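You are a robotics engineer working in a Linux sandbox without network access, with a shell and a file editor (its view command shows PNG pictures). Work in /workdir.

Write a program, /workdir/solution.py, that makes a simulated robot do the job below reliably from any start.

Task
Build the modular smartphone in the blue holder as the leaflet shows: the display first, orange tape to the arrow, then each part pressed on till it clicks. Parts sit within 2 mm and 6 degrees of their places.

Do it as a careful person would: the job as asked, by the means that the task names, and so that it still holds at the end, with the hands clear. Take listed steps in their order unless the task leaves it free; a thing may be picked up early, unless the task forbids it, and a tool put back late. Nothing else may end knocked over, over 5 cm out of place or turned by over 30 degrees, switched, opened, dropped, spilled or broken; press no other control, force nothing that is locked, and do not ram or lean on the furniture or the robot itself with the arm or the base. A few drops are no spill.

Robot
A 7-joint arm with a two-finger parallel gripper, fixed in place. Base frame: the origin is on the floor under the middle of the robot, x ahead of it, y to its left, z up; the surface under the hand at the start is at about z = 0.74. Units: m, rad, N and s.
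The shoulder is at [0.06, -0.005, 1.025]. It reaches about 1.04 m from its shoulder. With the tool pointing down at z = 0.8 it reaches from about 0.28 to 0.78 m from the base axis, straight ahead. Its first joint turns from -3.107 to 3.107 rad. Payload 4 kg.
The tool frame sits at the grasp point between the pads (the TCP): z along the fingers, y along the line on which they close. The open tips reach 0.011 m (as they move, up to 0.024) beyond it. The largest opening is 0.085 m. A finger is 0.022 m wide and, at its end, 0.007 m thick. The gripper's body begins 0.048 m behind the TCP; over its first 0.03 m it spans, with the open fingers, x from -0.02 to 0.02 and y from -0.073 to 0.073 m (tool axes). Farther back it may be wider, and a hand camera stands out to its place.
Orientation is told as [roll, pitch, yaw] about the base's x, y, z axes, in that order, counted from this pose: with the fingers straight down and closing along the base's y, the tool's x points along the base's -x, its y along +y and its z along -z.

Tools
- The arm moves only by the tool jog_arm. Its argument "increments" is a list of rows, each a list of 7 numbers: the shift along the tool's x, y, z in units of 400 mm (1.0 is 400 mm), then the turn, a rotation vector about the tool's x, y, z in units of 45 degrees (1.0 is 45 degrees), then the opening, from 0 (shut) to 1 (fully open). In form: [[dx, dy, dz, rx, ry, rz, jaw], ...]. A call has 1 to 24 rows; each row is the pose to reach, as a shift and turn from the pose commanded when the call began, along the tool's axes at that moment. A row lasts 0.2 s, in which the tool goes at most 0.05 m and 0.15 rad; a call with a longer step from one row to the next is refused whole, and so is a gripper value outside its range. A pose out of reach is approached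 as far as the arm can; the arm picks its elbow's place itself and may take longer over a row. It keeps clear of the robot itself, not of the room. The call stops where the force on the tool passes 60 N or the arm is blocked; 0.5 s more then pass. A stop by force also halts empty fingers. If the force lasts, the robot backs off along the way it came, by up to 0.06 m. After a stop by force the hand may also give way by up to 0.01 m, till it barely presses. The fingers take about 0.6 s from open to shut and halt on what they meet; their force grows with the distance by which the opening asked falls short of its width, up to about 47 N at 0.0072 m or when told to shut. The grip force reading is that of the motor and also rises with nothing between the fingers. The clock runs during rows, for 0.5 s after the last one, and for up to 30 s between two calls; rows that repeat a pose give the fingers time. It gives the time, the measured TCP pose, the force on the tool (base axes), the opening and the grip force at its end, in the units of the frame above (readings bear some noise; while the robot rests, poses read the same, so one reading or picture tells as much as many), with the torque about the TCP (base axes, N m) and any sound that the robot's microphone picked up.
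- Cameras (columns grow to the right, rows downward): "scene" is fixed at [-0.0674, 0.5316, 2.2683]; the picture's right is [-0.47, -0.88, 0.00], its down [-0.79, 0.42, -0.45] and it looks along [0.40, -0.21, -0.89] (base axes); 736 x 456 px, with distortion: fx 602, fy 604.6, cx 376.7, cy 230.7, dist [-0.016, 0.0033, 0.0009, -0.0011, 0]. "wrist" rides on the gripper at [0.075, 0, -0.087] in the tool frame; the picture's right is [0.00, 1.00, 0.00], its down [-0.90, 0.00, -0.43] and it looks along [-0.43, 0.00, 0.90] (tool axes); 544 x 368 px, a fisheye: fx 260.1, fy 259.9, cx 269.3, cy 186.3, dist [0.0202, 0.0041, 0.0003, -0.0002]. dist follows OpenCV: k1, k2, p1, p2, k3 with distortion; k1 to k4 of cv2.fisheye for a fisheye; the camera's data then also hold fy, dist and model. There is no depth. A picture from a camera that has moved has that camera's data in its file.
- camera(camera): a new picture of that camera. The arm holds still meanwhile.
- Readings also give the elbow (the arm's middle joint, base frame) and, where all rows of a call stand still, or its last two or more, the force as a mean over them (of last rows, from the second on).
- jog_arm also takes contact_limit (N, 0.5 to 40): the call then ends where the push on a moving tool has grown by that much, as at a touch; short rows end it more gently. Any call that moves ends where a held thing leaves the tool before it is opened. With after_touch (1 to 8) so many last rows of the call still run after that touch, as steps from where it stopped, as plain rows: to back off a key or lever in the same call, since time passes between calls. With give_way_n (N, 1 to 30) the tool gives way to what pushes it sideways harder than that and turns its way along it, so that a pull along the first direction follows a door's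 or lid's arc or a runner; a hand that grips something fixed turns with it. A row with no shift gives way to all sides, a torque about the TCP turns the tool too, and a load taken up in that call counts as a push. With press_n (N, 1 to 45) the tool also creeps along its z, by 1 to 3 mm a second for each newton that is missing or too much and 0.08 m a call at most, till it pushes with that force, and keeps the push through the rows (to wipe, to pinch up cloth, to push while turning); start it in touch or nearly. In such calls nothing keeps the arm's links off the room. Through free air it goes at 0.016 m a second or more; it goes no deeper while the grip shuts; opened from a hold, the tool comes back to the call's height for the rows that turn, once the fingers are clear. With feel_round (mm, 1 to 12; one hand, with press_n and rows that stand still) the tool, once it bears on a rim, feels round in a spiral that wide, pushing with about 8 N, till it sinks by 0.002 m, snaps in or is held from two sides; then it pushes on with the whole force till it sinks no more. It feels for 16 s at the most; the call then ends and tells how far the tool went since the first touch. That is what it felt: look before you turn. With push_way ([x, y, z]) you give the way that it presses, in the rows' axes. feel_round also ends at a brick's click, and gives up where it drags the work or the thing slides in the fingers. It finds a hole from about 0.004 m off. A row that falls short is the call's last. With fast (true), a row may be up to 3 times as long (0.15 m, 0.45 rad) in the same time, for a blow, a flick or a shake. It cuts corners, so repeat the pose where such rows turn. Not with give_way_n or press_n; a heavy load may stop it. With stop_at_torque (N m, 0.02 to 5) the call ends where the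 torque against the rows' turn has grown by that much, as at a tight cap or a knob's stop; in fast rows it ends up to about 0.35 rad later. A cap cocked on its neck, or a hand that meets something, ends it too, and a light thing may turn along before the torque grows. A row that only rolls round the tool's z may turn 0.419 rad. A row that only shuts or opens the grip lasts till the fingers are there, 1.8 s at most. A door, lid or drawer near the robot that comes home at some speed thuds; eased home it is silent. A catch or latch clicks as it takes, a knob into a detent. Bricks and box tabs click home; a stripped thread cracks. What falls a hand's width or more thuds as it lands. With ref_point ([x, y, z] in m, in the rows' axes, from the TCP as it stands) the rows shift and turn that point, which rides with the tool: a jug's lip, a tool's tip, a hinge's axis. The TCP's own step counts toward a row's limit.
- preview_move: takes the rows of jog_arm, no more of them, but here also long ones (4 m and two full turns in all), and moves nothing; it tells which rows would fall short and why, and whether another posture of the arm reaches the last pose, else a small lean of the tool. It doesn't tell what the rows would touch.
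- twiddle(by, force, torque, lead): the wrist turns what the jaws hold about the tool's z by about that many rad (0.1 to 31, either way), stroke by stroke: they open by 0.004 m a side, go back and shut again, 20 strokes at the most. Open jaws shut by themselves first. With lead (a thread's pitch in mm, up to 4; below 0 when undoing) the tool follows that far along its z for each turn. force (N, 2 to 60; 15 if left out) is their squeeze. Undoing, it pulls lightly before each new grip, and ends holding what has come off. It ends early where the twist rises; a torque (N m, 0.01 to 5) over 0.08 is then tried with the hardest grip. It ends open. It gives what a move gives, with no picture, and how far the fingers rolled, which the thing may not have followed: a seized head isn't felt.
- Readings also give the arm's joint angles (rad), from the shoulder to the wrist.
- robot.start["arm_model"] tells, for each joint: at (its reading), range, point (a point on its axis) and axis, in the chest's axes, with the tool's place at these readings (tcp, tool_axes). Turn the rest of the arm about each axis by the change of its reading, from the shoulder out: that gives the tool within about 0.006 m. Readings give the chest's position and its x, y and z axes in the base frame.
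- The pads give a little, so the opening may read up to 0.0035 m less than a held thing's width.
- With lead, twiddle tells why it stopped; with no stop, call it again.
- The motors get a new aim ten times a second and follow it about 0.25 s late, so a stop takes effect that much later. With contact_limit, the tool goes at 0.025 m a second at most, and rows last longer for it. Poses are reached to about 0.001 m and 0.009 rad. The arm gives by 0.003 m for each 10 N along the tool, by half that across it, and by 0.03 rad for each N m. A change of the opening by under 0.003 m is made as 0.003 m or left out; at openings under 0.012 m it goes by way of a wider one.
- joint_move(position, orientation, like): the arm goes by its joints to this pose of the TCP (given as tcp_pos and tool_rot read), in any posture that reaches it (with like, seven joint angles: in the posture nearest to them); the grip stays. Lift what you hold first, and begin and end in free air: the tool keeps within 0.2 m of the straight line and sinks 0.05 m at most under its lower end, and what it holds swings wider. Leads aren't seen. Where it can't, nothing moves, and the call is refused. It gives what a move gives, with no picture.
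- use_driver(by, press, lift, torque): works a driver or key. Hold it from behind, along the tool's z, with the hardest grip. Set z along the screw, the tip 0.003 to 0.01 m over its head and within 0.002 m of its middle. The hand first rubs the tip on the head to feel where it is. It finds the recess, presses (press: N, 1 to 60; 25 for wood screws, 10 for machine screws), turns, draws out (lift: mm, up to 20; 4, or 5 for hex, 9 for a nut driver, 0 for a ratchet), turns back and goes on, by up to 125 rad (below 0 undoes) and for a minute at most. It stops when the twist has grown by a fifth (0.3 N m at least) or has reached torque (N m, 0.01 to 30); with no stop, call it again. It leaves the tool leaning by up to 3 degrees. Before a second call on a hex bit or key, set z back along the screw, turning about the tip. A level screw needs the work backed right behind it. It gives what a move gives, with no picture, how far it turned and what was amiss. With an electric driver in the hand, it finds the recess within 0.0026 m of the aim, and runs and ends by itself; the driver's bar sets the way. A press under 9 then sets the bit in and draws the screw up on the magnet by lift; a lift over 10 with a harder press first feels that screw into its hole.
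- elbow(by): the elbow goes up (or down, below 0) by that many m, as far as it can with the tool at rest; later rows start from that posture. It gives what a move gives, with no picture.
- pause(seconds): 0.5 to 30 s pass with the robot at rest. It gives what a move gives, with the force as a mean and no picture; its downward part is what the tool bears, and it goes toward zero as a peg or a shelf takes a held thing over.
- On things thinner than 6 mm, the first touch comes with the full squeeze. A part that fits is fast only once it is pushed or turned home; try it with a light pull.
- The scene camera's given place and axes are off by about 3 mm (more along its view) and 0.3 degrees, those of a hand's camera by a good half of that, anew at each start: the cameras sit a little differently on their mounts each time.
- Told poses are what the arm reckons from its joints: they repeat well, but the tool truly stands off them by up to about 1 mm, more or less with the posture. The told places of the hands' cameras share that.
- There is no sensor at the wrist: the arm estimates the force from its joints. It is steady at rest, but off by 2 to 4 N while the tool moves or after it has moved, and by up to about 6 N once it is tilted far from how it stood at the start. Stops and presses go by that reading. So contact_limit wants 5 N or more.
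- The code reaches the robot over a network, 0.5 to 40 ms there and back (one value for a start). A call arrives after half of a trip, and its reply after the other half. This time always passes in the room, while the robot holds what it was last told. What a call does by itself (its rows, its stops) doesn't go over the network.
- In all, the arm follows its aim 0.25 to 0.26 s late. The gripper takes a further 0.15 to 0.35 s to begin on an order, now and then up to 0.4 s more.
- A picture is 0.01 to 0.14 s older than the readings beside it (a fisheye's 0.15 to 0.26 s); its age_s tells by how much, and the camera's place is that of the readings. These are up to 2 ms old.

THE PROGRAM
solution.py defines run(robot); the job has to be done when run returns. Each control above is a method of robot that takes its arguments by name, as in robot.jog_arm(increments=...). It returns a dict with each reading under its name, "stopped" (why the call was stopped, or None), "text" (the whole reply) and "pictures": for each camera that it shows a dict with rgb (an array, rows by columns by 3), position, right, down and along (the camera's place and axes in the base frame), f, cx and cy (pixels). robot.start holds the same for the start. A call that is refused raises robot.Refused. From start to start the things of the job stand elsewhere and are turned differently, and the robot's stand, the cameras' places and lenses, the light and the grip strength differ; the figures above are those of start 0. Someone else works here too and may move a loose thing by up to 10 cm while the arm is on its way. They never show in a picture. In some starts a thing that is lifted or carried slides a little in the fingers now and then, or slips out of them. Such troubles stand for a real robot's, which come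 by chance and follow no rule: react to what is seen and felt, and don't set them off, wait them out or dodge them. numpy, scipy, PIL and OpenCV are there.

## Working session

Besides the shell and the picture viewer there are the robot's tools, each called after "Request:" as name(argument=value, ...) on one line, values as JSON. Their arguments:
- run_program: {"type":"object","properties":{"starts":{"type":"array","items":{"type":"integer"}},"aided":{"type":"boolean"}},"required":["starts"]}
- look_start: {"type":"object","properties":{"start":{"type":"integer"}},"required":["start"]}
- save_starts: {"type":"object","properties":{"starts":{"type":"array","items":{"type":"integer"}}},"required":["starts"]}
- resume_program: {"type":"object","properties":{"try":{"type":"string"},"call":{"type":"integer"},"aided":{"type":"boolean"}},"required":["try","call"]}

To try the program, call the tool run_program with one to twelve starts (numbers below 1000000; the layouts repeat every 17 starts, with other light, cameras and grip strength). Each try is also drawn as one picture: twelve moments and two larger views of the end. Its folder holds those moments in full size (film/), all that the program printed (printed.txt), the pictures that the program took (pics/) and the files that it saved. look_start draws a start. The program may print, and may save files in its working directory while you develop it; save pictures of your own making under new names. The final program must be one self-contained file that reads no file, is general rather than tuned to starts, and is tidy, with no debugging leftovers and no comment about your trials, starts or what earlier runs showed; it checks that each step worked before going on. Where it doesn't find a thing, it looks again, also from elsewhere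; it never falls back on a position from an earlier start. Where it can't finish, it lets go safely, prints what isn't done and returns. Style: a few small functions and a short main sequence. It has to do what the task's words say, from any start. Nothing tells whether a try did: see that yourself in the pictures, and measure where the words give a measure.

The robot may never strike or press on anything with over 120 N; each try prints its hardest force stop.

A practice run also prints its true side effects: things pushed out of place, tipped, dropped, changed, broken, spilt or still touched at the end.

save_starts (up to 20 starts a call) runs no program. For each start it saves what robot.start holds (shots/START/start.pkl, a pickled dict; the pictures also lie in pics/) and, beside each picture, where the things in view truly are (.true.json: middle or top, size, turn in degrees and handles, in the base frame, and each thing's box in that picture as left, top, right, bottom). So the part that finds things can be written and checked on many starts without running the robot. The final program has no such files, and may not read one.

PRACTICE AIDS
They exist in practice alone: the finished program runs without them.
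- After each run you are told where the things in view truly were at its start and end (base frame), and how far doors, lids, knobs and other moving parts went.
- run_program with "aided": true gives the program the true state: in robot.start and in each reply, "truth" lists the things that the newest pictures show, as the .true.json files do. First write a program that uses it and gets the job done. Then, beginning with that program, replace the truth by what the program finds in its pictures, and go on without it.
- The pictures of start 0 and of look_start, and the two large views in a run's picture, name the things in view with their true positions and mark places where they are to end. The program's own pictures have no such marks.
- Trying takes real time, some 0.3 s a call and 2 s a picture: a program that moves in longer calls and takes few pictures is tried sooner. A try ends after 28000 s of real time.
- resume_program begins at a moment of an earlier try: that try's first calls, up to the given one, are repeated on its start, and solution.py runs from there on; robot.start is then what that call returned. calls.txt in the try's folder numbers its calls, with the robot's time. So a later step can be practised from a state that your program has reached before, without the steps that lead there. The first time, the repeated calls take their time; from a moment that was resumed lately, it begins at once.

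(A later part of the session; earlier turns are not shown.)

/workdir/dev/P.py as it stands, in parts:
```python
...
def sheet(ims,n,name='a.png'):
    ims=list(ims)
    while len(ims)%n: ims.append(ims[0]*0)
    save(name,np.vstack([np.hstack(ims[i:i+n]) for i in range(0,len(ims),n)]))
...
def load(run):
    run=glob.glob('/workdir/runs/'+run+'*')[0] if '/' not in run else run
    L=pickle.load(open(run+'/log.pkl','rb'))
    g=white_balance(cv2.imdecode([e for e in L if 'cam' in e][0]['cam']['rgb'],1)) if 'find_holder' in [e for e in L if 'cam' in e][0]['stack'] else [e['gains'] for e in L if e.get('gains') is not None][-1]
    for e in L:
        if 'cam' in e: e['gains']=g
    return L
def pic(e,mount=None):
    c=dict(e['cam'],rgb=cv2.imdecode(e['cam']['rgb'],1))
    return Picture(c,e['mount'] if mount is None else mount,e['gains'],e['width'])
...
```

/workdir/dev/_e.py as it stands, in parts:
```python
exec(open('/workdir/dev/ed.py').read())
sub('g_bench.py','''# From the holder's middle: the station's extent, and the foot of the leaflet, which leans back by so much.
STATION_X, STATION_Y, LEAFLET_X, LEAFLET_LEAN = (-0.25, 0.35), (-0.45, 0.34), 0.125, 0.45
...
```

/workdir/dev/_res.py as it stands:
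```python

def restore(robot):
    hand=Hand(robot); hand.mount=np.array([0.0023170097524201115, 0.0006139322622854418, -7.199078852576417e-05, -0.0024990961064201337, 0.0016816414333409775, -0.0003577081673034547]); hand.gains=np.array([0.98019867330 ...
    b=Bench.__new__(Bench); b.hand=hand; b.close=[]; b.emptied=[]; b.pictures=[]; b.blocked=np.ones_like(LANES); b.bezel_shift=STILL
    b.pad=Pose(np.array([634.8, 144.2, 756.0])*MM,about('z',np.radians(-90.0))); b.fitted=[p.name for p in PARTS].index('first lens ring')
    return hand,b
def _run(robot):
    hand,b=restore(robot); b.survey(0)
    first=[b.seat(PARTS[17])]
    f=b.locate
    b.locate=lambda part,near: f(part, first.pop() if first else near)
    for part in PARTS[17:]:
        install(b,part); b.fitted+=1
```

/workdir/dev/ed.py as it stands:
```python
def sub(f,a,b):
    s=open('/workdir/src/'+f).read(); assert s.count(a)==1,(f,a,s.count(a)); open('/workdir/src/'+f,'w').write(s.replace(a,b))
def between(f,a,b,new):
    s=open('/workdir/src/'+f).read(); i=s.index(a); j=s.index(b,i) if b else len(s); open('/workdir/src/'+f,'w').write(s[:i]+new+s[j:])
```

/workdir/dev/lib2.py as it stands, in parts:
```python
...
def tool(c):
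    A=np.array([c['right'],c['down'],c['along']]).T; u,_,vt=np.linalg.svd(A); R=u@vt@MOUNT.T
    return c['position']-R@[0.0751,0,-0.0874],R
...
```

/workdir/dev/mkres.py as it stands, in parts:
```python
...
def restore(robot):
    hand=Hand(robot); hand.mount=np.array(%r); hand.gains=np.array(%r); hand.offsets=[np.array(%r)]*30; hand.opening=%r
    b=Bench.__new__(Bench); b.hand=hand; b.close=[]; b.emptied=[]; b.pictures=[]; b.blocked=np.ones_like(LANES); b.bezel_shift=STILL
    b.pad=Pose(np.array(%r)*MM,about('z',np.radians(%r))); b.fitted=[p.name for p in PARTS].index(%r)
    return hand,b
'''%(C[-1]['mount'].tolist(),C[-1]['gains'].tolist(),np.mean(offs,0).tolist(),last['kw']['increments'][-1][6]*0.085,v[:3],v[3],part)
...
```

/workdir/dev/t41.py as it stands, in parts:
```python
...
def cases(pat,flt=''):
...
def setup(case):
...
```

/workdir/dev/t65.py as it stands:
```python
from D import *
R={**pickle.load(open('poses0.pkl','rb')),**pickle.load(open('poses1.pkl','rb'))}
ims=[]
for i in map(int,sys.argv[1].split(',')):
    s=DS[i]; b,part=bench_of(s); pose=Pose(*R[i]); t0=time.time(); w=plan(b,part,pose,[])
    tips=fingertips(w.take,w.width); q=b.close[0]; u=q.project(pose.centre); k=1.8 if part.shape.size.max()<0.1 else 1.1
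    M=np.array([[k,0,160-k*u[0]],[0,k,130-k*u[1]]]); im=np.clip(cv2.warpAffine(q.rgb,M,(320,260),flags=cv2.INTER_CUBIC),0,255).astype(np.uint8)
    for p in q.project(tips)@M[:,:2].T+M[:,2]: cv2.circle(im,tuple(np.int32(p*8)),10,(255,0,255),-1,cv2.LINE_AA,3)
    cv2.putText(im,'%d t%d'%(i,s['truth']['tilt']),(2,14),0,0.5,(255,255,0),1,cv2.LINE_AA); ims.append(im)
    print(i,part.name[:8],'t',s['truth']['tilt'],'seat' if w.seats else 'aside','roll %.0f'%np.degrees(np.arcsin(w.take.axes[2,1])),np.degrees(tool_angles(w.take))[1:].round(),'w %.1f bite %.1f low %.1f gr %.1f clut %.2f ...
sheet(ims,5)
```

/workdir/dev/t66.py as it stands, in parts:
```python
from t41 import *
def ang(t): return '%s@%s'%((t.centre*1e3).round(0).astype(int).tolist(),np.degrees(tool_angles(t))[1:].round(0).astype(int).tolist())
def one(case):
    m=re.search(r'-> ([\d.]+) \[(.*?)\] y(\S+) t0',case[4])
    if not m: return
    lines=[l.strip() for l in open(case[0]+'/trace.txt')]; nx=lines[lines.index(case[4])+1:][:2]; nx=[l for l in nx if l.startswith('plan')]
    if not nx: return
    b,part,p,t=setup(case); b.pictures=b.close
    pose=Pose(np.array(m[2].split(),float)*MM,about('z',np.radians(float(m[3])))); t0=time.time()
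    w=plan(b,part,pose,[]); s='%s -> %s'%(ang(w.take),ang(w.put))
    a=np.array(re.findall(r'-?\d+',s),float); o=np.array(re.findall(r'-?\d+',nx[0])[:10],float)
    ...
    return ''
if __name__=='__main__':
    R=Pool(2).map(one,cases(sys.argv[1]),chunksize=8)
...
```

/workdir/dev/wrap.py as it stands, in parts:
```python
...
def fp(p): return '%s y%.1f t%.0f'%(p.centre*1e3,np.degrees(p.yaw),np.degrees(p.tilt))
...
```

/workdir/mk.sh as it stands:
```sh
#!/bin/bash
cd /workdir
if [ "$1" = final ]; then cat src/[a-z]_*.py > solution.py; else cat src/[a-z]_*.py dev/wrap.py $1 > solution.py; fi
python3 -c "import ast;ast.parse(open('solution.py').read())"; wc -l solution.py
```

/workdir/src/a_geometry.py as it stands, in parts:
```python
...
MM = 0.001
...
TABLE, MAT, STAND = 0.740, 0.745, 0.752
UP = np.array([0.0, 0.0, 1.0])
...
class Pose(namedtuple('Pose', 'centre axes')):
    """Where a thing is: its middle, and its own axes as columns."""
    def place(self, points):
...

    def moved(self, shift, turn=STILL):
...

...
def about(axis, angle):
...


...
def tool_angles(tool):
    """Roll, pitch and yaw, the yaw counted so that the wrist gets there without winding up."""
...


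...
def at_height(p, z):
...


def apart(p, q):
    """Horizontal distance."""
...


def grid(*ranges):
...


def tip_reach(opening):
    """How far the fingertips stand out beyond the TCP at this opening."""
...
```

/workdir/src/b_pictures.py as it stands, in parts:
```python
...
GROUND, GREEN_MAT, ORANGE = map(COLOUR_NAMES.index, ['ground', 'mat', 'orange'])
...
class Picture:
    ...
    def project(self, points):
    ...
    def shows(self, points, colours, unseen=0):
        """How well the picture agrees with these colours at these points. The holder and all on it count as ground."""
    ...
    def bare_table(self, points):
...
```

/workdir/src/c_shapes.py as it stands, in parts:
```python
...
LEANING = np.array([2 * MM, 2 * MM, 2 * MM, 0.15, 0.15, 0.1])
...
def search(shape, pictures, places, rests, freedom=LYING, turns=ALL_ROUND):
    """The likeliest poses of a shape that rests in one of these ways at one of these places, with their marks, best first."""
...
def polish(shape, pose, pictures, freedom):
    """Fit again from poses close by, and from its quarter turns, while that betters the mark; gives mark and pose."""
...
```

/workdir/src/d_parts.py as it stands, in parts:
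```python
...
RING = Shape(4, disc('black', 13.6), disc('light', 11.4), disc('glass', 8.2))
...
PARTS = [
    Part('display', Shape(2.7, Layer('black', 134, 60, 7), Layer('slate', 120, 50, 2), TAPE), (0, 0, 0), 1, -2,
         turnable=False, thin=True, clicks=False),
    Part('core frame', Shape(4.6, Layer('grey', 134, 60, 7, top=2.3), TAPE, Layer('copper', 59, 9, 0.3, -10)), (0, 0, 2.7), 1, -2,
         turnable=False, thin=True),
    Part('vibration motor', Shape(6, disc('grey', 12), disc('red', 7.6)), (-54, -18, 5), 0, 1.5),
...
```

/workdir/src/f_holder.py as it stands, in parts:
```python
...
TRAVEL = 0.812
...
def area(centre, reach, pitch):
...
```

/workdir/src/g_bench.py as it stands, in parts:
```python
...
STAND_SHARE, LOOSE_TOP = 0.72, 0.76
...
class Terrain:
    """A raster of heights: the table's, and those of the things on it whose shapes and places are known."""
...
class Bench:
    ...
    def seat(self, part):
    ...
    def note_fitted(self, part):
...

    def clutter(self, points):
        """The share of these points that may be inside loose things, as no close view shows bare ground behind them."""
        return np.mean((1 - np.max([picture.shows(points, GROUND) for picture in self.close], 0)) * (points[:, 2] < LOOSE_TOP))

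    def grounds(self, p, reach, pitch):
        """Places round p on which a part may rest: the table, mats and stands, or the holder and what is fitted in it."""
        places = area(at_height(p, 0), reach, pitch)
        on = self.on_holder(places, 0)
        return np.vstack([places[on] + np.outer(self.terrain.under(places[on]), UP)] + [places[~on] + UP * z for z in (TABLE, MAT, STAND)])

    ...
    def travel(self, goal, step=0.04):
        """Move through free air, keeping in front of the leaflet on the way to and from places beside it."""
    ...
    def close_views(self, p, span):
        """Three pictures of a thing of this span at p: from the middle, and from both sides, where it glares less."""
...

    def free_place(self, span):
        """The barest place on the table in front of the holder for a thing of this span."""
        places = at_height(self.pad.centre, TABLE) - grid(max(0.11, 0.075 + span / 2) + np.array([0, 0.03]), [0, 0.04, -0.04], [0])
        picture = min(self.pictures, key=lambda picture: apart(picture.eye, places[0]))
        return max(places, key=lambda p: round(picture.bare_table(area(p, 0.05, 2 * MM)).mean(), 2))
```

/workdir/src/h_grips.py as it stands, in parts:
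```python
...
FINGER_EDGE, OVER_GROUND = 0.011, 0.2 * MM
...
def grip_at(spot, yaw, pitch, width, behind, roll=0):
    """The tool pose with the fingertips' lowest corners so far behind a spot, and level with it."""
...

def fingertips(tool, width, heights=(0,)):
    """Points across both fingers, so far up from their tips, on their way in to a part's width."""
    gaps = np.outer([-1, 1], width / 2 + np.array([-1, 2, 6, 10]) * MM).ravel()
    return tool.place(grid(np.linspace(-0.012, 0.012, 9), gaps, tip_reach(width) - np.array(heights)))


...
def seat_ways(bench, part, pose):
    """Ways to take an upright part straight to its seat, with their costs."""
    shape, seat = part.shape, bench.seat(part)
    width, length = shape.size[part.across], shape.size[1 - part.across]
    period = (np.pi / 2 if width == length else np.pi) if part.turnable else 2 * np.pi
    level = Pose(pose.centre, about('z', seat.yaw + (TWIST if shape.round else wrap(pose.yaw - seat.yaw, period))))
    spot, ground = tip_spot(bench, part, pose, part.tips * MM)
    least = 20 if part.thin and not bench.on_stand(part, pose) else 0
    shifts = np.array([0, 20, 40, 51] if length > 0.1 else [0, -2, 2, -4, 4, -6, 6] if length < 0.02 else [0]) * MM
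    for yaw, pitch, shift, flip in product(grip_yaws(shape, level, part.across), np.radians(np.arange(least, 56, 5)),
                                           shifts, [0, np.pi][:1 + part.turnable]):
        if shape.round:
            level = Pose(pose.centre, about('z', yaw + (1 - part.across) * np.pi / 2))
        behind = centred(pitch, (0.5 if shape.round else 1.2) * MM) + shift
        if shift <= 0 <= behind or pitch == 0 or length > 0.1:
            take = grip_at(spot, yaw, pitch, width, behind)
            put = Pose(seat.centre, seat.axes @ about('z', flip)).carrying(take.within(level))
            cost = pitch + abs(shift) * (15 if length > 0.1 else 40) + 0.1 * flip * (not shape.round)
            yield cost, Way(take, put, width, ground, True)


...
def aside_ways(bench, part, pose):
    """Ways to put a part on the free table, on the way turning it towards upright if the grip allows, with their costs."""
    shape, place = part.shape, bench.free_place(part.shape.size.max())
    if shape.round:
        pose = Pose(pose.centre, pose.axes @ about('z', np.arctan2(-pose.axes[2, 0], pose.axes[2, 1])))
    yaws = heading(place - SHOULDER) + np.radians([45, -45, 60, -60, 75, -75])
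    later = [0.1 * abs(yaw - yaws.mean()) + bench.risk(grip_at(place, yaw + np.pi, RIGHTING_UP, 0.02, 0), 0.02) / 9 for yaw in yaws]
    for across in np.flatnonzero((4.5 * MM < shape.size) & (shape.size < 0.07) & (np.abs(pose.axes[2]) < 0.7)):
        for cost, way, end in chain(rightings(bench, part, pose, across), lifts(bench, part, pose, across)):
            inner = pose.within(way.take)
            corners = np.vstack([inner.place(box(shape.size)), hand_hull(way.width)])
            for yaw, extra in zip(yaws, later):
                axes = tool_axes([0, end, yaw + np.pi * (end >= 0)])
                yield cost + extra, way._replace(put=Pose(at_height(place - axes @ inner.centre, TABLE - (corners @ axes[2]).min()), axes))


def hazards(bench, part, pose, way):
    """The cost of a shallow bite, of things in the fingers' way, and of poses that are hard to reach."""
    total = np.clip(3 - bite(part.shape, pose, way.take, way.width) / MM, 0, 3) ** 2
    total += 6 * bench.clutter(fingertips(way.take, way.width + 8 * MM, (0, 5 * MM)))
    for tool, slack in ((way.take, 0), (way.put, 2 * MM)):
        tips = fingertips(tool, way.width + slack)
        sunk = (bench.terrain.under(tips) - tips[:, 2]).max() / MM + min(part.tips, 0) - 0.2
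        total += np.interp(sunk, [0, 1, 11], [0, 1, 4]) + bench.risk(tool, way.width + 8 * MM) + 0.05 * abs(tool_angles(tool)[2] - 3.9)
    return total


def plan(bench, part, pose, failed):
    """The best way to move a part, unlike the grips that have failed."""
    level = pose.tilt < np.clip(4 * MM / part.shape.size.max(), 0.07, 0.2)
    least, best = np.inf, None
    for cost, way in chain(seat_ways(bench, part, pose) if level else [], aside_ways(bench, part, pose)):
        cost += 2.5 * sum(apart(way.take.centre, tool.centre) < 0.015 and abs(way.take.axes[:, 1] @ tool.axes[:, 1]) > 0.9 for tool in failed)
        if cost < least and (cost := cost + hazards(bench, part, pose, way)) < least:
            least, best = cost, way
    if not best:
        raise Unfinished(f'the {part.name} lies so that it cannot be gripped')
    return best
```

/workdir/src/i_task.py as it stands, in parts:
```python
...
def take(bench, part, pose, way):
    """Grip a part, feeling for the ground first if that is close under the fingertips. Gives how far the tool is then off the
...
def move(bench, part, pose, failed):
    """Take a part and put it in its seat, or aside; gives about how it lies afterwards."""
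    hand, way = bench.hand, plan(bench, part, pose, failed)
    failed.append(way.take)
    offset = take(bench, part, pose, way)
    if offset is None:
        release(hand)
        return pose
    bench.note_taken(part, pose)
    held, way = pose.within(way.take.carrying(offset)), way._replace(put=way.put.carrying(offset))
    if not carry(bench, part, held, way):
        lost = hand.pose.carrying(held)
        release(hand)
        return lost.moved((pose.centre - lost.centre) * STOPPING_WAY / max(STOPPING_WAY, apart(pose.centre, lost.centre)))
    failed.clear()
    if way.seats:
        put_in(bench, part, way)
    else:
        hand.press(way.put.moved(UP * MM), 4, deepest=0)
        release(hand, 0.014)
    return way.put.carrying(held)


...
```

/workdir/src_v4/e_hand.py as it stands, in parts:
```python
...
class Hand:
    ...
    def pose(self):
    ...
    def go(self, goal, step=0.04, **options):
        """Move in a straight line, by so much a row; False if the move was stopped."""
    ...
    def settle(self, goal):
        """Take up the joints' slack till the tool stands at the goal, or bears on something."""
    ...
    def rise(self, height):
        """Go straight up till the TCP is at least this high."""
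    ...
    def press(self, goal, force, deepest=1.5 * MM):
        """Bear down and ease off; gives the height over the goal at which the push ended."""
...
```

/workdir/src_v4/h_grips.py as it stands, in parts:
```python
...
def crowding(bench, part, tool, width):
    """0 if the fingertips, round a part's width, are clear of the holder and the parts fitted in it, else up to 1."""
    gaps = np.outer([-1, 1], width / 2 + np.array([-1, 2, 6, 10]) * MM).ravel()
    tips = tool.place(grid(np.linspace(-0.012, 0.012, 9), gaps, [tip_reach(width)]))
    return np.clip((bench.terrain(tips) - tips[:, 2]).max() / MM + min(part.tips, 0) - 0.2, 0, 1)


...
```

View /workdir/view/a.png

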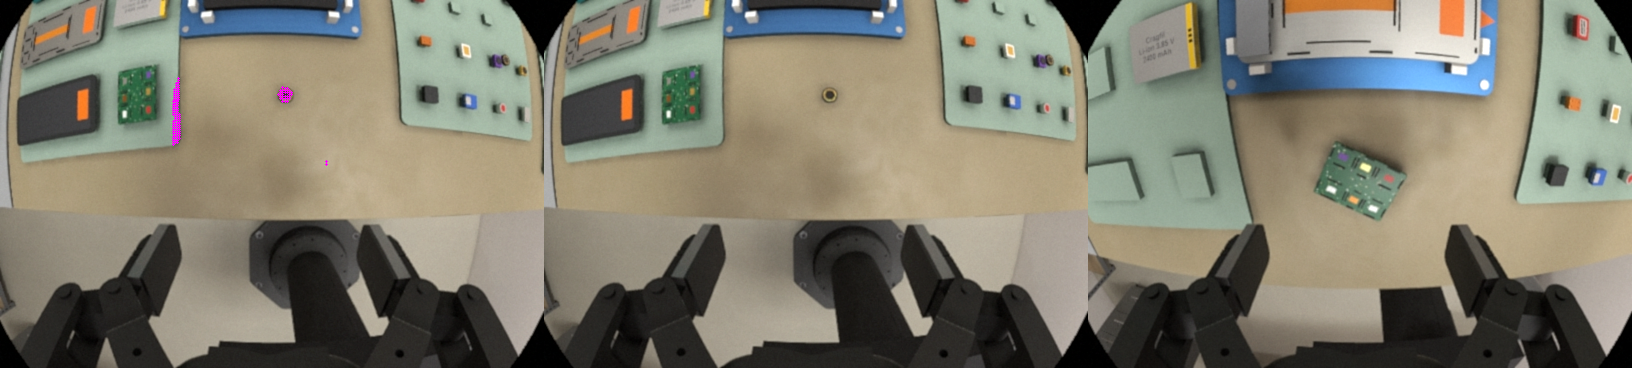

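```bash
cd /workdir && python3 - <<'E'
exec(open('/workdir/dev/ed.py').read())
between('g_bench.py','    def free_place(','\n\n\n','''    def free_place(self, shape, pose):
        """A place on the table in front of the holder with room for a thing and the fingers, away from where it lies now."""
        middle = at_height(self.pad.centre, TABLE) - [0.11, 0, 0]
        picture, table = min(self.pictures, key=lambda picture: apart(picture.eye, middle)), area(middle, 0.16, 2 * MM)
        things = np.vstack([table[~picture.bare_table(table)], area(at_height(pose.centre, TABLE), 5 * MM, 2 * MM)])
        places = area(middle, 0.075, 5 * MM)
        room = np.minimum(cKDTree(things).query(places, 6)[0][:, -1], max(shape.size.max() / 2, 0.035) + 0.015)
        return places[np.argmax(room - 0.1 * apart(places, middle))]''')
sub('h_grips.py',"bench.free_place(part.shape.size.max())","bench.free_place(part.shape, pose)")
E
for r in 74 75 78; do awk '/== module/,/== logic/' runs/052_start$r/trace.txt | grep -v 'rival\|press F\|unwind'| cut -c1-170 | sed 's/  */ /g'; done
```

```text
== module bracket #358 t=476
 inspect #358 at [718. -42. 752.] -> 0.75 [717.9 -41.8 754.8] y91.3 t0 err [-1.1 -0.8 0.8] y0.3 (tilt 0)
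 plan [718, -42, 776]@[0, 181] -> [685, 298, 788]@[0, 180] w18 
 take True e [0.1 0.1 0.1] w 17.9 F 34
 DROP at 2/18
 carry False w 26.8 F 0
 inspect #381 at [712. 10. 770.] -> 0.67 [713.6 12.5 748. ] y-87.4 t0 err [ 0.6 -0.5 1. ] y0.6 (tilt 0)
 plan [714, 13, 770]@[0, 183] -> [685, 298, 788]@[0, 180] w18 
 #400 install/take t=542 stopped in row 14: the force on the tool changed by as much as was asked; the commanded pose now lies on the row's line, as far along as the 
 take False e [ 1.3 -0.5 9.2] w 26.0 F 0
 inspect #402 at [714. 13. 748.] -> 0.71 [712.3 12.6 747.6] y-87.8 t0 err [-0.7 -0.4 0.6] y0.2 (tilt 0)
 plan [698, 12, 768]@[55, 182] -> [670, 298, 787]@[55, 180] w18 
 #418 install/take t=566 stopped in row 14: the force on the tool changed by as much as was asked; the commanded pose now lies on the row's line, as far along as the 
 take False e [ 0.5 -0.1 8.7] w 26.0 F 0
 inspect #420 at [712. 13. 748.] -> 0.00 
 inspect #431 at [711. 15. 747.] -> 0.00 
 inspect #440 at [717. 223. 761.] -> 0.35 [705.6 202.5 758.7] y179.3 t0 err [ 60.6 243.5 11.7] y88.3 (tilt 0)
 inspect #449 at [718. 239. 763.] -> 0.38 [707.5 243.4 763. ] y-180.0 t0 err [ 62.5 284.4 16. ] y89.0 (tilt 0)
 inspect #458 at [736. 1. 772.] -> 0.00 
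 inspect #467 at [688. 205. 765.] -> 0.35 [677. 237.7 773.3] y-179.6 t28 err [ 32. 278.7 26.3] y89.4 (tilt 0)
 survey 
 inspect #511 at [645. -42. 750.] -> 0.68 [644.4 -42. 747.7] y91.0 t0 err [-0.6 -1. 0.7] y-0.0 (tilt 0)
 plan [644, -42, 770]@[0, 181] -> [685, 298, 788]@[0, 180] w18 
 take True e [-0.1 0.1 -0.3] w 17.9 F 50
 carry True w 17.9 F 49
 #554 install/put_in/press t=868 snap [685.6 298.5 789. ] [-1.4, -1.1, 17.8]
== logic board #558 t=873
== module bracket #252 t=346
 inspect #252 at [ 664. -164. 751.] -> 0.68 [ 662.5 -161.6 754.9] y89.7 t0 err [ 0.5 -0.6 0.9] y-0.3 (tilt 0)
 plan [662, -162, 776]@[0, 180] -> [586, 198, 788]@[0, 180] w18 
 take True e [-0.3 0.1 -0.2] w 18.0 F 40
 DROP at 1/19
 carry False w 26.8 F 0
 inspect #276 at [ 656. -130. 767.] -> 0.67 [ 656.7 -132. 748.1] y-85.7 t0 err [ 0.7 -0. 1.1] y0.3 (tilt 0)
 plan [657, -132, 770]@[0, 184] -> [586, 198, 788]@[0, 180] w18 
 take False e [ 0. -2.2 3.6] w 10.0 F 0
 inspect #306 at [ 657. -132. 748.] -> 0.66 [ 656.3 -134.7 748.3] y94.4 t0 err [ 0.3 -0.7 1.3] y0.4 (tilt 0)
 plan [642, -136, 769]@[55, 184] -> [571, 198, 787]@[55, 180] w18 
 #329 install/take t=459 stopped in row 1: the held thing left the tool; the commanded pose is now the measured one [ 641.1 -135.5 772.4] [-1.1, 0.4, 1.5]
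 take False e [ 0. -0. 3.4] w 9.6 F 0
 inspect #331 at [ 656. -135. 748.] -> 0.68 [ 657. -139.9 747.9] y-84.1 t0 err [ 1. -0.9 0.9] y-0.1 (tilt 0)
 plan [657, -140, 766]@[0, 276] -> [476, 144, 760]@[0, 245] w53 ASIDE roll 0 bite 5.0
 take True e [0.1 0.9 0.2] w 53.2 F 55
 carry True w 53.2 F 56
 inspect #379 at [476. 144. 743.] -> 0.75 [476.2 144. 743.3] y-115.9 t0 err [ 1.2 -1. 0.3] y0.1 (tilt 3)
 plan [476, 144, 765]@[0, 154] -> [586, 198, 788]@[0, 180] w18 
 #393 install/take t=549 stopped in row 20: the force on the tool changed by as much as was asked; the commanded pose now lies on the row's line, as far along as the 
 take False e [0.6 0.1 4.3] w 9.2 F 0
 inspect #402 at [476. 144. 743.] -> 0.74 [475.7 143.7 743.5] y64.8 t0 err [ 0.7 -0.3 0.5] y-0.2 (tilt 4)
 plan [476, 144, 766]@[0, 155] -> [586, 198, 788]@[0, 180] w18 
 take False e [-0.3 -0. 3.9] w 10.4 F 0
 inspect #426 at [476. 144. 743.] -> 0.74 [474.2 141.6 743.4] y-115.0 t0 err [ 0.2 -0.4 0.4] y-0.0 (tilt 4)
 plan [461, 148, 764]@[55, 155] -> [571, 198, 787]@[55, 180] w18 
 take True e [ 0.5 0.1 -0.5] w 18.0 F 42
 carry True w 18.0 F 43
 #474 install/put_in/press t=646 snap [569.8 198.5 786.5] [-5.7, 0.9, 18.2]
== logic board #478 t=652
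== module bracket #294 t=402
 inspect #294 at [ 715. -123. 750.] -> 0.63 [ 714.9 -123.9 754. ] y90.5 t0 err [-1.1 -0.9 -0. ] y0.5 (tilt 0)
 plan [715, -124, 775]@[0, 181] -> [684, 198, 787]@[0, 180] w18 
 take True e [ 0.5 -0.3 1.4] w 18.1 F 30
 DROP at 5/17
 carry False w 25.9 F 0
 inspect #313 at [705. -17. 771.] -> 0.68 [707.1 -20.2 746.9] y94.9 t0 err [ 0.1 -1.2 -0.1] y-0.1 (tilt 0)
 plan [707, -20, 769]@[0, 185] -> [684, 198, 788]@[0, 180] w18 
 #328 install/take t=460 stopped in row 15: the force on the tool changed by as much as was asked; the commanded pose now lies on the row's line, as far along as the 
 take False e [0.5 1.5 7.7] w 25.7 F 0
 inspect #330 at [707. -20. 747.] -> 0.66 [707.6 -22.7 747.1] y-85.7 t0 err [ 0.6 -0.7 0.1] y0.3 (tilt 0)
 plan [708, -23, 769]@[0, 184] -> [684, 198, 788]@[0, 180] w18 
 #345 install/take t=484 stopped in row 15: the force on the tool changed by as much as was asked; the commanded pose now lies on the row's line, as far along as the 
 take False e [1.2 1.3 6.9] w 26.5 F 0
 inspect #347 at [708. -23. 747.] -> 0.64 [706. -26.3 747. ] y-86.5 t0 err [-1. -0.3 0. ] y-0.5 (tilt 0)
 plan [692, -27, 768]@[55, 184] -> [670, 198, 786]@[55, 180] w18 
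 #361 install/take t=510 stopped in row 15: the force on the tool changed by as much as was asked; the commanded pose now lies on the row's line, as far along as the 
 take False e [0.6 1.8 7.7] w 25.9 F 0
 inspect #363 at [706. -26. 747.] -> 0.00 
 inspect #374 at [696. 24. 744.] -> 0.59 [700.1 25.2 747.7] y-88.5 t0 err [ 1.1 -0.8 0.7] y-0.5 (tilt 0)
 plan [700, 25, 770]@[0, 181] -> [684, 198, 788]@[0, 180] w18 
 take True e [-0.1 0. -1.1] w 18.1 F 26
 carry True w 18.1 F 27
 #427 install/put_in/press t=619 snap [685.5 198.1 787.6] [3.6, 0.3, 22.2]
== logic board #431 t=624
```

```bash
cd /workdir && export OMP_NUM_THREADS=1 && python3 - <<'E'
exec(open('/workdir/dev/ed.py').read())
between('g_bench.py','    def clutter(','    def grounds(','''    def cluttered(self, points):
        """From 0 to 1 for each point: it may be inside a loose thing, as no close view shows bare ground behind it."""
        return (1 - np.max([picture.shows(points, GROUND) for picture in self.close], 0)) * (points[:, 2] < LOOSE_TOP)

''')
sub('h_grips.py',"""    total += 6 * bench.clutter(fingertips(way.take, way.width + 8 * MM, (0, 5 * MM)))
""","""    cluttered = bench.cluttered(fingertips(way.take, way.width + 7 * MM, (MM, 4 * MM)))
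    total += 12 * max(0, cluttered.reshape(2, -1).mean(1).max() - 0.04)
""")
sub('h_grips.py','"""Points across both fingers,','"""Points across one finger and then the other,')
sub('h_grips.py',"""    shifts = np.array([0, 20, 40, 51] if length > 0.1 else [0, -2, 2, -4, 4, -6, 6] if length < 0.02 else [0]) * MM
""","""    shifts = np.array([0, 20, 40, 51] if length > 0.1 else [0, -2, 2, -4, 4, -6, 6] if length < 0.02 else [0, -11, 11]) * MM
""")
sub('h_grips.py',"or pitch == 0 or length > 0.1:","or pitch == 0 or length > 0.04:")
E
cd dev; python3 -c "
from P import *
print(grid([1,2],[10,20,30,40],[5,6]).reshape(2,-1,3)[...,1])"; python3 t66.py 050 | grep -v 'vibr\|l old\|le old'
cat > t68.py <<'E'
from t41 import *
for run,n in (('052_start74',381),('052_start78',313),('052_start75',276),('052_start75',379)):
    case=[c for c in cases(run) if c[2]==n][0]; b,part,p,t=setup(case); b.pictures=[pic(e) for e in load(case[0]) if 'cam' in e and 'survey' in e['stack']][:10]
    m=re.search(r'-> ([\d.]+) \[(.*?)\] y(\S+) t0',case[4]); pose=Pose(np.array(m[2].split(),float)*MM,about('z',np.radians(float(m[3]))))
    w=plan(b,part,pose,[]); print(run,w.take.centre*1e3,np.degrees(tool_angles(w.take)),w.seats,w.width,hazards(b,part,pose,w),b.free_place(part.shape,pose)*1e3)
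E
python3 t68.py
```

```text
[[10 10 10 10 20 20 20 20]
 [30 30 30 30 40 40 40 40]]
58 radio sh old [ 10 180 180] new [  0 180 180] [ 4.  0. -1.] 0.1
59 module b old [ 50 190 180] new [  0 190 180] [12.  2.  0.] 0.1
60 radio sh old [ 10 186 180] new [  0 186 180] [ 4.  0. -2.] 0.1
61 module b old [ 55 181 180] new [  0 181 180] [14.  0.  2.] 0.1
61 back she old [ 55 270 270] new [ 50 270 270] [0. 2. 1.] 0.6
64 radio sh old [ 10 183 180] new [  0 183 180] [ 4.  0. -2.] 0.1
64 back she old [  0 270 270] new [  5 270 270] [ 0. -2.  1.] 0.2
69 module b old [ 30 188 180] new [  0 188 180] [ 5.  1. -2.] 0.1
69 radio sh old [ 10 188 180] new [  0 188 180] [ 5.  0. -2.] 0.1
156
052_start74 [713.6   12.5  770.09] [  0.    0.  182.6] True 0.018000000000000002 1.1894238049425907 [574.5 244.4 740. ]
052_start78 [707.1  -20.2  768.99] [  0.    0.  184.9] True 0.018000000000000002 0.7033590114315813 [574.3 143.8 740. ]
052_start75 [ 656.7  -132.    770.19] [  0.    0.  184.3] True 0.018000000000000002 0.07208827674923289 [445.7 174.5 740. ]
052_start75 [476.2  144.   765.39] [  0.    0.  154.1] True 0.018000000000000002 0.09844274845434728 [425.7 154.5 740. ]
```

```bash
cd /workdir/dev && export OMP_NUM_THREADS=1 && cat >> t68.py <<'E'
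    tips=fingertips(w.take,w.width+0.007,(MM,4*MM)); cl=b.cluttered(tips)
    for q in b.close:
        u=q.project(pose.centre); k=2.6
        M=np.array([[k,0,130-k*u[0]],[0,k,130-k*u[1]]]); im=np.clip(cv2.warpAffine(q.rgb,M,(260,260),flags=cv2.INTER_CUBIC),0,255).astype(np.uint8)
        for p,c in zip(q.project(tips)@M[:,:2].T+M[:,2],cl): cv2.circle(im,tuple(np.int32(p*8)),10,(255,0,255) if c>0.4 else (255,255,0),-1,cv2.LINE_AA,3)
        globals().setdefault('ims',[]).append(im)
sheet(ims,6)
E
python3 t68.py >/dev/null
```

```text
(no output)
```

View /workdir/view/a.png

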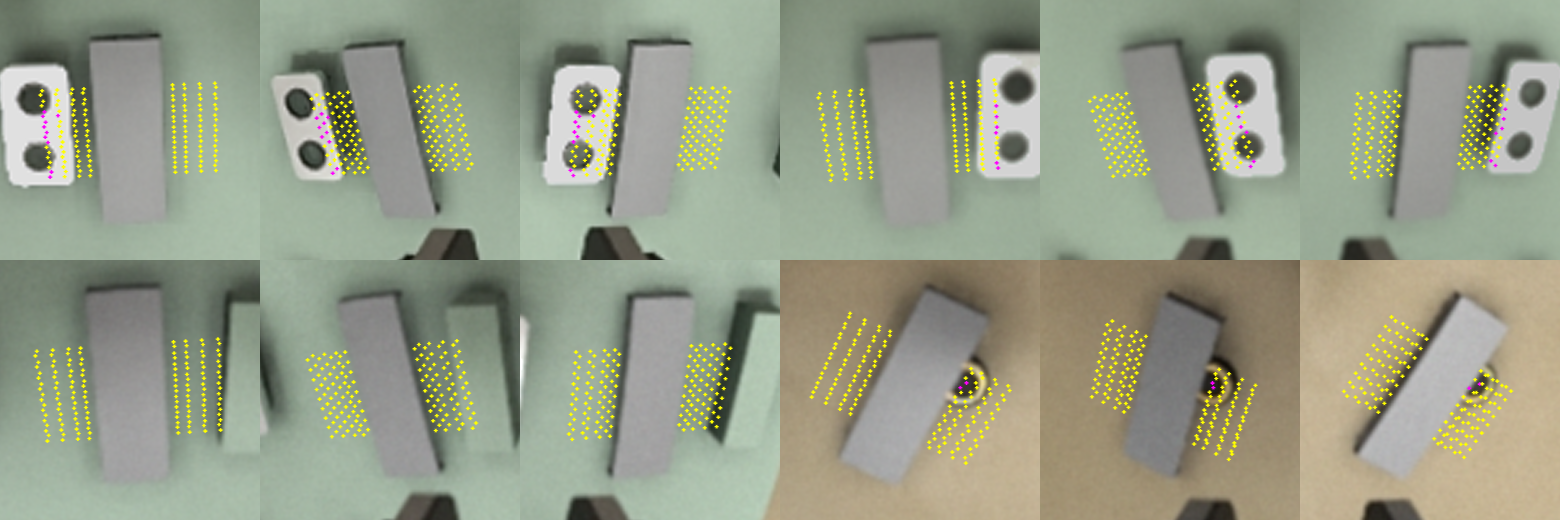

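```bash
cd /workdir && awk '/== module/,/== logic/' runs/052_start75/trace.txt | grep 'press F' | head -4 | cut -c1-200; cat dev/lg.py; python3 dev/lg.py 052_start75 286 306 | cut -c1-200
```

```text
    press F5 -> 3.7 | [0.5 -0.3 3.7]9 [0.5 -0.3 3.7]11 [0.7 -0.2 3.7]13 [-0.4 -0.7 4.1]1
    press F5 -> 3.3 | [0.1 0.3 3.4]8 [0. 0.3 3.3]9 [0.1 0.3 3.5]5
    press F5 -> -0.6 | [0.4 0.2 -0.2]5 [-0.4 -0.1 -0.5]5 [-0.2 -0. -0.6]8 [-0.2 -0.6 -0.3]2
   press F4 -> -0.5 | [0.1 -0.4 1.8]0 [-0.6 0.4 0.4]0 [0.5 -0.4 -0.5]0 [0.5 -0.4 -0.4]0
import sys,pickle,glob,numpy as np
np.set_printoptions(suppress=True,precision=1,linewidth=220)
run=glob.glob('/workdir/runs/'+sys.argv[1]+'*')[0]
L=pickle.load(open(run+'/log.pkl','rb')); a,b=int(sys.argv[2]),int(sys.argv[3])
for e in L:
    if a<=e['n']<=b:
        if 'tcp_pos' not in e: print(e['n'],e['call']); continue
        kw=dict(e['kw']); inc=kw.pop('increments',None)
        s='' if inc is None else '%dx %s %s o%.1f'%(len(inc),np.array(inc[-1][:3])*400,np.array(inc[-1][3:6])*45,inc[-1][6]*85)
        print(e['n'],'/'.join(e['stack'][-2:]),e['call'] if inc is None else '',s,kw or '','->',np.array(e['tcp_pos'])*1e3,np.degrees(e['tool_rot']),'F',np.array(e['wrist_force']),'w%.1f g%.0f'%(e['gripper_width']*1e3,e['grasp_force']),(e.get('stopped') or '')[:50],e.get('heard') or '')
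286 install/take  2x [0.6 1.7 7.4] [-0.1  0.2 -4.3] o26.0  -> [ 655.6 -131.8  811.8] [  -0.2    0.3 -175.6] F [0.5 1.2 2.2] w26.4 g0  
287 install/take  3x [ 0.3  0.  21.4] [-0.2 -0.3  0.1] o26.0  -> [ 656.3 -131.4  790.3] [   0.1    0.  -175.5] F [1.5 1.4 1.2] w26.4 g0  
288 install/take  1x [-0.3  0.3  1.5] [0. 0. 0.] o26.0  -> [ 655.7 -132.1  788.9] [   0.2    0.  -175.5] F [1.5 2.2 2.2] w26.4 g0  
289 install/take  1x [ 0.2 -0.3  0.4] [0. 0. 0.] o26.0  -> [ 656.1 -131.6  789.1] [   0.2    0.  -175.5] F [0.1 1.5 1. ] w26.4 g0  
290 install/take  1x [-0.1  0.1  0.6] [0. 0. 0.] o26.0  -> [ 656.3 -131.5  787.7] [   0.2    0.  -175.5] F [0.5 0.5 1.9] w26.4 g0  
291 install/take  1x [-0.3  0.2 -0.6] [0. 0. 0.] o26.0  -> [ 656.2 -131.6  788.6] [   0.2    0.  -175.5] F [-1.6  0.7  1.5] w26.4 g0  
292 install/take  16x [-0.2  0.1 17.4] [ 0.2 -0.   0.2] o26.0 {'contact_limit': 7} -> [ 656.7 -132.   773.4] [   0.3    0.1 -175.5] F [-0.8  1.8  8.3] w26.4 g0  
293 take/press  2x [-0.4 -0.2  1.6] [0. 0. 0.] o26.0  -> [ 656.5 -132.   773.3] [   0.5    0.2 -175.5] F [-0.8  0.1  9.6] w26.4 g0  
294 take/press  2x [-0.3 -0.2  1.6] [0. 0. 0.] o26.0  -> [ 656.5 -132.   773.3] [   0.5    0.2 -175.5] F [-1.6  0.2 11.1] w26.4 g0  
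295 take/press  2x [-1.2 -0.5  1.6] [ 0.1 -0.2 -0. ] o26.0  -> [ 656.7 -131.9  773.3] [   0.6    0.1 -175.9] F [ 1.5 -1.8 13.7] w26.4 g1  
296 take/press  5x [ 1.2  0.5 -4.7] [-0.1  0.2  0. ] o26.0  -> [ 655.6 -132.4  773.7] [   0.2    0.4 -175.9] F [0.5 1.1 1.7] w26.4 g0  
297 install/take  1x [ 0.3 -0.5 -0.1] [ 0.  -0.2 -0. ] o26.0  -> [ 655.6 -131.   773.5] [   0.4   -0.4 -176. ] F [0.6 1.6 5.7] w26.4 g1  
298 install/take  1x [ 0.3  0.6 -0.3] [ 0.2  0.2 -0.2] o26.0  -> [ 655.8 -131.   773.5] [   0.1   -0.1 -175.9] F [-1.5  5.2  7.8] w26.4 g0  
299 install/take  1x [ 0.1  0.6 -0.3] [0. 0. 0.] o26.0  -> [ 655.8 -131.   773.5] [   0.1   -0.1 -175.9] F [-1.5  5.2  7.9] w26.4 g0  
300 install/take  1x [ 0.1  0.6 -0.3] [0. 0. 0.] o26.0  -> [ 655.8 -131.   773.6] [   0.1   -0.1 -175.9] F [-1.   5.   6.4] w26.4 g0  
301 install/take  1x [ 0.1  0.6 -0.2] [0. 0. 0.] o26.0  -> [ 656.1 -132.3  773.6] [   0.    -0.1 -176. ] F [-1.3  2.7  7.2] w26.4 g0  
302 install/take  1x [-0.1 -0.4 -0.2] [-0.   0.  -0.2] o26.0  -> [ 655.9 -132.3  773.6] [   0.1   -0.2 -175.4] F [-1.9  1.8  7.3] w26.4 g0  
303 install/take  1x [ 0.1 -0.4 -0.2] [ 0.  -0.   0.2] o26.0  -> [ 655.9 -132.2  773.6] [   0.1   -0.2 -175.5] F [-2.4  1.   7.4] w26.4 g0  
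304 install/take  3x [0. 0. 0.] [0. 0. 0.] o10.0  -> [ 656.  -133.9  773.8] [  -0.2    0.1 -175.5] F [-0.2  0.7  7. ] w10.0 g0  
305 install/release  3x [0. 0. 0.] [0. 0. 0.] o16.0  -> [ 655.3 -133.8  774. ] [  -0.3    0.  -175.5] F [-0.5  0.9  1.8] w16.4 g0  
306 install/release  5x [  0.   -0.2 -38. ] [ 0. -0. -0.] o16.0  -> [ 655.8 -132.9  810.8] [  -0.3    0.1 -175.5] F [-0.1  2.9  0. ] w16.4 g0  
```

```bash
cd /workdir && export OMP_NUM_THREADS=1 && python3 - <<'E'
exec(open('/workdir/dev/ed.py').read())
between('g_bench.py','    def cluttered(','    def grounds(','''    def cluttered(self, points):
        """From 0 to 1 for each point: a loose thing may lie over it, as no close view shows bare ground behind that space."""
        spaces = points + UP * np.array([1, 4, 7, 10, 13])[:, None, None] * MM
        bare = np.max([picture.shows(spaces, GROUND) for picture in self.close], 0)
        return ((1 - bare) * (spaces[..., 2] < LOOSE_TOP)).max(0)

''')
sub('h_grips.py',"way.width + 7 * MM, (MM, 4 * MM)))","way.width + 7 * MM))")
sub('h_grips.py',"def fingertips(tool, width, heights=(0,)):","def fingertips(tool, width):")
sub('h_grips.py',"Points across one finger and then the other, so far up from their tips, on their way","Points across one fingertip and then the other, on their way")
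sub('h_grips.py',"tip_reach(width) - np.array(heights)))","[tip_reach(width)]))")
E
cd dev; sed -i 's/,(MM,4\*MM))/)/' t68.py; python3 t68.py;  python3 t66.py 050 | grep -v 'vibr\|l old\|le old'; sed -i 's/b.clutter(fingertips(w.take,w.width+0.008,(0,0.005)))/b.cluttered(fingertips(w.take,w.width+0.007)).reshape(2,-1).mean(1).max()/' t65.py; python3 t65.py 30,35,49,59,62,66,92,95,97,73,90
```

```text
052_start74 [702.61  12.   770.09] [  0.    0.  182.6] True 0.018000000000000002 2.9074469859041994 [574.5 244.4 740. ]
052_start78 [715.16 -19.51 771.36] [  0.   25.  184.9] True 0.018000000000000002 2.3644185102185076 [574.3 143.8 740. ]
052_start75 [ 656.7  -132.    770.19] [  0.    0.  184.3] True 0.018000000000000002 0.07208827674923289 [445.7 174.5 740. ]
052_start75 [474.25 144.95 766.26] [  0.    5.  154.1] True 0.018000000000000002 0.09844274845434728 [425.7 154.5 740. ]
58 radio sh old [ 10 180 180] new [  0 180 180] [ 4.  0. -1.] 0.1
59 module b old [ 50 190 180] new [  0 190 180] [12.  2.  0.] 0.1
59 back she old [  5 268 270] new [ 10 268 270] [0. 3. 1.] 0.3
60 radio sh old [ 10 186 180] new [  0 186 180] [ 4.  0. -2.] 0.1
61 module b old [ 55 181 180] new [  0 181 180] [14.  0.  2.] 0.1
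61 back she old [ 55 270 270] new [ 50 270 270] [0. 2. 1.] 0.6
64 radio sh old [ 10 183 180] new [  0 183 180] [ 4.  0. -2.] 0.1
64 back she old [  0 270 270] new [ 15 270 270] [0. 1. 2.] 0.2
65 camera b old [  0 161 180] new [  5 161 180] [-2.  0.  1.] 0.1
69 module b old [ 30 188 180] new [  0 188 180] [ 5.  1. -2.] 0.1
69 radio sh old [ 10 188 180] new [  0 188 180] [ 5.  0. -2.] 0.1
156
30 display t 12 aside roll 12 [ 17. 277.] w 60.0 bite 2.1 low 746.1 gr 745.9 clut 0.00 endp 18 0.6s
35 core fra t 4 aside roll 1 [ 29. 273.] w 60.0 bite 4.4 low 754.1 gr 745.5 clut 0.00 endp 33 0.1s
49 display t 16 aside roll -16 [16. 84.] w 60.0 bite 3.7 low 741.3 gr 741.1 clut 0.56 endp 17 0.7s
59 display t 14 aside roll 14 [ 17. 273.] w 60.0 bite 3.7 low 741.2 gr 741.0 clut 0.56 endp 17 0.7s
62 core fra t 17 aside roll -9 [ 17. 263.] w 60.0 bite 2.6 low 745.9 gr 745.7 clut 0.05 endp 18 0.4s
66 core fra t 10 aside roll -9 [ 28. 262.] w 60.0 bite 2.5 low 746.2 gr 746.0 clut 0.00 endp 30 0.6s
92 core fra t 19 aside roll -9 [ 17. 268.] w 59.9 bite 2.3 low 746.0 gr 745.8 clut 0.00 endp 19 0.5s
95 core fra t 11 aside roll -5 [ 29. 263.] w 60.2 bite 2.0 low 748.7 gr 748.5 clut 0.00 endp 30 0.7s
97 core fra t 10 aside roll 0 [ 29. 272.] w 59.9 bite 2.4 low 748.4 gr 748.2 clut 0.00 endp 30 0.6s
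73 logic bo t 4 seat roll 0 [ 30. 270.] w 52.0 bite 1.6 low 745.8 gr 745.6 clut 0.00 endp 30 0.2s
90 display t 4 seat roll 0 [ 30. 270.] w 60.0 bite 2.7 low 757.3 gr 757.1 clut 0.00 endp 30 0.1s
```

```bash
cd /workdir && export OMP_NUM_THREADS=1 && python3 - <<'E'
exec(open('/workdir/dev/ed.py').read())
sub('h_grips.py',"12 * max(0, cluttered.reshape(2, -1).mean(1).max() - 0.04)","20 * max(0, cluttered.reshape(2, -1).mean(1).max() - 0.05)")
sub('h_grips.py',"""        cost += 2.5 * sum(apart(way.take.centre, tool.centre) < 0.015 and abs(way.take.axes[:, 1] @ tool.axes[:, 1]) > 0.9 for tool in failed)
""","""        cost += 2.5 * sum(alike(way, other) for other in failed)
""")
sub('h_grips.py',"def plan(",'''def alike(way, other):
    """Whether two ways take a part at much the same place and across the same line."""
    tips = [take.place(UP * tip_reach(way.width)) for take in (way.take, other.take)]
    return apart(*tips) < 0.015 and abs(way.take.axes[:, 1] @ other.take.axes[:, 1]) > 0.9


def plan(''')
sub('i_task.py',"failed.append(way.take)","failed.append(way)")
s=open('/workdir/dev/mkres.py').read()
s=s.replace("b.fitted=[p.name for p in PARTS].index(%r)\n","k=[p.name for p in PARTS].index(%r)\n    b.fitted=0; b.taken=set(); b.terrain=Terrain(b.pad)\n    for q in PARTS[:k]: b.note_fitted(q)\n")
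open('/workdir/dev/mkres.py','w').write(s)
E
awk '/== second/,0' runs/050_start61/trace.txt | cut -c1-250 | sed 's/  */ /g'; tail -3 runs/050_start61/calls.txt | cut -c1-150; grep -h 'work_in strokes' runs/04[6-9]*/trace.txt runs/050*/trace.txt | sed 's/|.*\[(/ [(/' | awk '{print $3,$5,$6,$7,$8}' | tr '\n' ';'
```

```text
== second lens ring #978 t=1171
 rival_mark 0.00
 inspect #978 at [ 751. -147. 745.] -> 0.52 [ 748.7 -147.8 747.6] y-26.5 t0 err [ 0.7 -0.8 0.6] y84.5 (tilt 0)
 plan [747, -148, 770]@[0, 189] -> [685, 89, 798]@[0, 180] w14 
 press F5 -> -1.0 | [0.1 -0.4 -0.9]3 [0.1 -0.4 -0.9]4 [0.2 -0.5 -1. ]6 [-0.2 -0.2 -0.9]1
 take True e [-0.2 0. -1.1] w 13.2 F 42
 carry True w 13.2 F 42
 press F5 -> 0.8 | [0.2 -0.3 0.8]3 [0.1 -0.3 0.8]4 [0.1 -0.3 0.8]7 [0.2 -0.2 0.9]1
 rival_mark 0.00
 inspect #1014 at [687. 89. 776.] -> 0.69 [686.8 88.6 777.4] y-80.9 t0 err [ 0.8 -0.4 0.4] y38.1 (tilt 0)
 measure_bezel [0.2 0.3 0. ]
 press F6 -> 1.1 | [0.1 -0.1 1.3]2 [0.1 -0.1 1.2]4 [0.1 -0.1 1.1]6 [-0. -0.1 1.4]1
 #1049 install/press_home/work_in t=1262 snap [686.7 90.2 801.7] [1.1, 2.1, 38.0]
 work_in strokes 5 snaps 19 | [0.3 0.3 0.5]37 [0.5 0.3 0.5]37 [0.5 0.7 -0.2]38 [(94.0, 6, 0.777)]
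1051 1263.9 s jog_arm
1052 1265.2 s jog_arm
1053 1267.6 s jog_arm
4 18 [(179.0, 0, 0.776)];3 19 [(95.0, 0, 0.776)];14 16 [(-108.0, 0, 0.777)];14 16 [(-152.0, 0, 0.777)];14 16 [(162.0, 0, 0.777)];14 16 [(118.0, 0, 0.777)];14 16 [(72.0, 0, 0.777)];14 16 [(26.0, 0, 0.777)];14 16 [(-34.0, 0, 0.777)];14 16 [(-76.0, 0, 0.777)];8 17 [(91.0, 0, 0.776)];0 18 [(138.0, 0, 0.776)];1 17 | [0.2 0.4;1 18 [(-128.0, 0, 0.776)];3 0 [(-108.0, 1, 0.777)];14 0 [(-108.0, 0, 0.777)];14 0 [(-109.0, 0, 0.777)];11 0 [(-109.0, 0, 0.777)];14 0 [(-109.0, 0, 0.777)];14 0 [(-164.0, 0, 0.777)];1 1 [(143.0, 0, 0.776)];14 1 [(-64.0, 0, 0.777)];14 1 [(-69.0, 0, 0.777)];14 1 [(-84.0, 0, 0.777)];4 19 [(-121.0, 0, 0.776)];4 20 [(-87.0, 0, 0.776)];8 18 | [0.7 0.8;2 19 | [-0.3 -0.5;14 16 | [0.7 0.3;13 17 | [0.9 0.4;1 18 | [-0.6 -0.3;2 18 [(-83.0, 0, 0.776)];5 19 [(94.0, 6, 0.777)];14 16 | [0.7 0.6;14 17 | [-0.4 -0.4;14 17 | [0.1 -0.6;8 18 | [0.8 0.6;5 17 | [0.1 0.3;3 18 | [0.7 -0.6;3 17 | [0.6 0.2;2 18 | [0.9 1.6;
```

```bash
cd /workdir && export OMP_NUM_THREADS=1 && cat > dev/body.py <<'E'
def _run(robot):
    hand,b=restore(robot); part=PARTS[-1]; seat=b.seat(part); ST['part']='ring'
    def show():
        b.close=b.close_views(seat.centre,0.014)
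        m,pose=polish(RING,seat,b.close,LEANING)
        print([(t['centre'],t['yaw'],t['tilt']) for t in ST['truth'] if t['name']=='lens ring'],'seen %.2f'%m,fp(pose))
    show()
    for F in (20,45):
        top=seat.centre+UP*0.002; goal=grip_at(top,np.pi,0,0,FINGER_EDGE)
        hand.opening=0; hand.travel(Pose(at_height(goal.centre,TRAVEL),goal.axes)); hand.go(goal.moved(UP*0.01),step=0.01); hand.settle(goal.moved(UP*0.007))
        print(F,hand.press(goal,6),hand.press(goal,F),hand.snaps,hand.pops); hand.rise(TRAVEL); show()
E
python3 dev/mkres.py 050_start61 1052 dev/body.py && ./mk.sh dev/_res.py
```

```text
1487 solution.py
```

Request:
resume_program(try="050_start61", call=1052, aided=true)

```text
start 61: the program ran to its end; ended at 1347 s after 87 calls; force stops 0; side effects: none; picture: runs/053_start61/film.png
truly, at the start (base frame, m): display module middle [0.565, 0.397, 0.753], turned -90.0 degrees; core frame middle [0.66, 0.397, 0.754], turned -90.0 degrees; speaker module middle [0.539, 0.031, 0.755], turned -90.0 degrees; charging port module middle [0.54, -0.021, 0.755], turned -90.0 degrees; vibration motor middle [0.54, -0.073, 0.755], turned -90.0 degrees; module bracket middle [0.716, -0.123, 0.754], turned -90.0 degrees; logic board middle [0.565, 0.283, 0.753], turned -90.0 degrees; processor shield middle [0.541, -0.125, 0.754], turned -90.0 degrees; radio shield middle [0.594, 0.032, 0.754], turned -90.0 degrees; sim holder middle [0.595, -0.02, 0.754], turned -90.0 degrees; wide camera middle [0.595, -0.072, 0.754], turned -90.0 degrees; zoom camera middle [0.596, -0.124, 0.754], turned -90.0 degrees; slim battery middle [0.66, 0.283, 0.755], turned -90.0 degrees; charging coil middle [0.755, 0.283, 0.754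], turned -90.0 degrees; teal back shell middle [0.755, 0.397, 0.755], turned -90.0 degrees; camera bezel middle [0.715, -0.045, 0.754], turned -90.0 degrees
truly, at the end (base frame, m): display module middle [0.685, 0.145, 0.757], turned -90.0 degrees; core frame middle [0.685, 0.145, 0.761], turned -90.0 degrees; teal back shell middle [0.685, 0.145, 0.766], turned -90.0 degrees; camera bezel middle [0.694, 0.09, 0.773], turned -90.0 degrees; lens ring middle [0.702, 0.09, 0.776], turned -83.0 degrees; lens ring middle [0.686, 0.09, 0.776], turned 92.0 degrees; module parts board middle [0.635, -0.047, 0.748], turned -90.0 degrees; phone leaflet middle [0.933, 0.158, 0.873], turned -92.0 degrees; housing parts board middle [0.66, 0.357, 0.749], turned -90.0 degrees; spares board middle [0.66, -0.325, 0.749], turned -90.0 degrees
[([0.702, 0.09, 0.776], -83.0, 0), ([0.686, 0.089, 0.777], 93.0, 6)] seen 0.58 [687.3  88.6 777.1] y53.0 t4
20 0.0010019224712092267 -0.00019807752879075213 0 0
[([0.702, 0.09, 0.776], -83.0, 0), ([0.686, 0.09, 0.776], 92.0, 0)] seen 0.61 [686.8  89.  776.5] y-174.6 t1
45 8.518655995159996e-06 -0.0006914813440047629 0 0
[([0.702, 0.09, 0.776], -83.0, 0), ([0.686, 0.09, 0.776], 92.0, 0)] seen 0.60 [686.8  89.2 776.5] y92.0 t2
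calls 87 snaps 0 pops 0 last ring real 101 cpu 3
```

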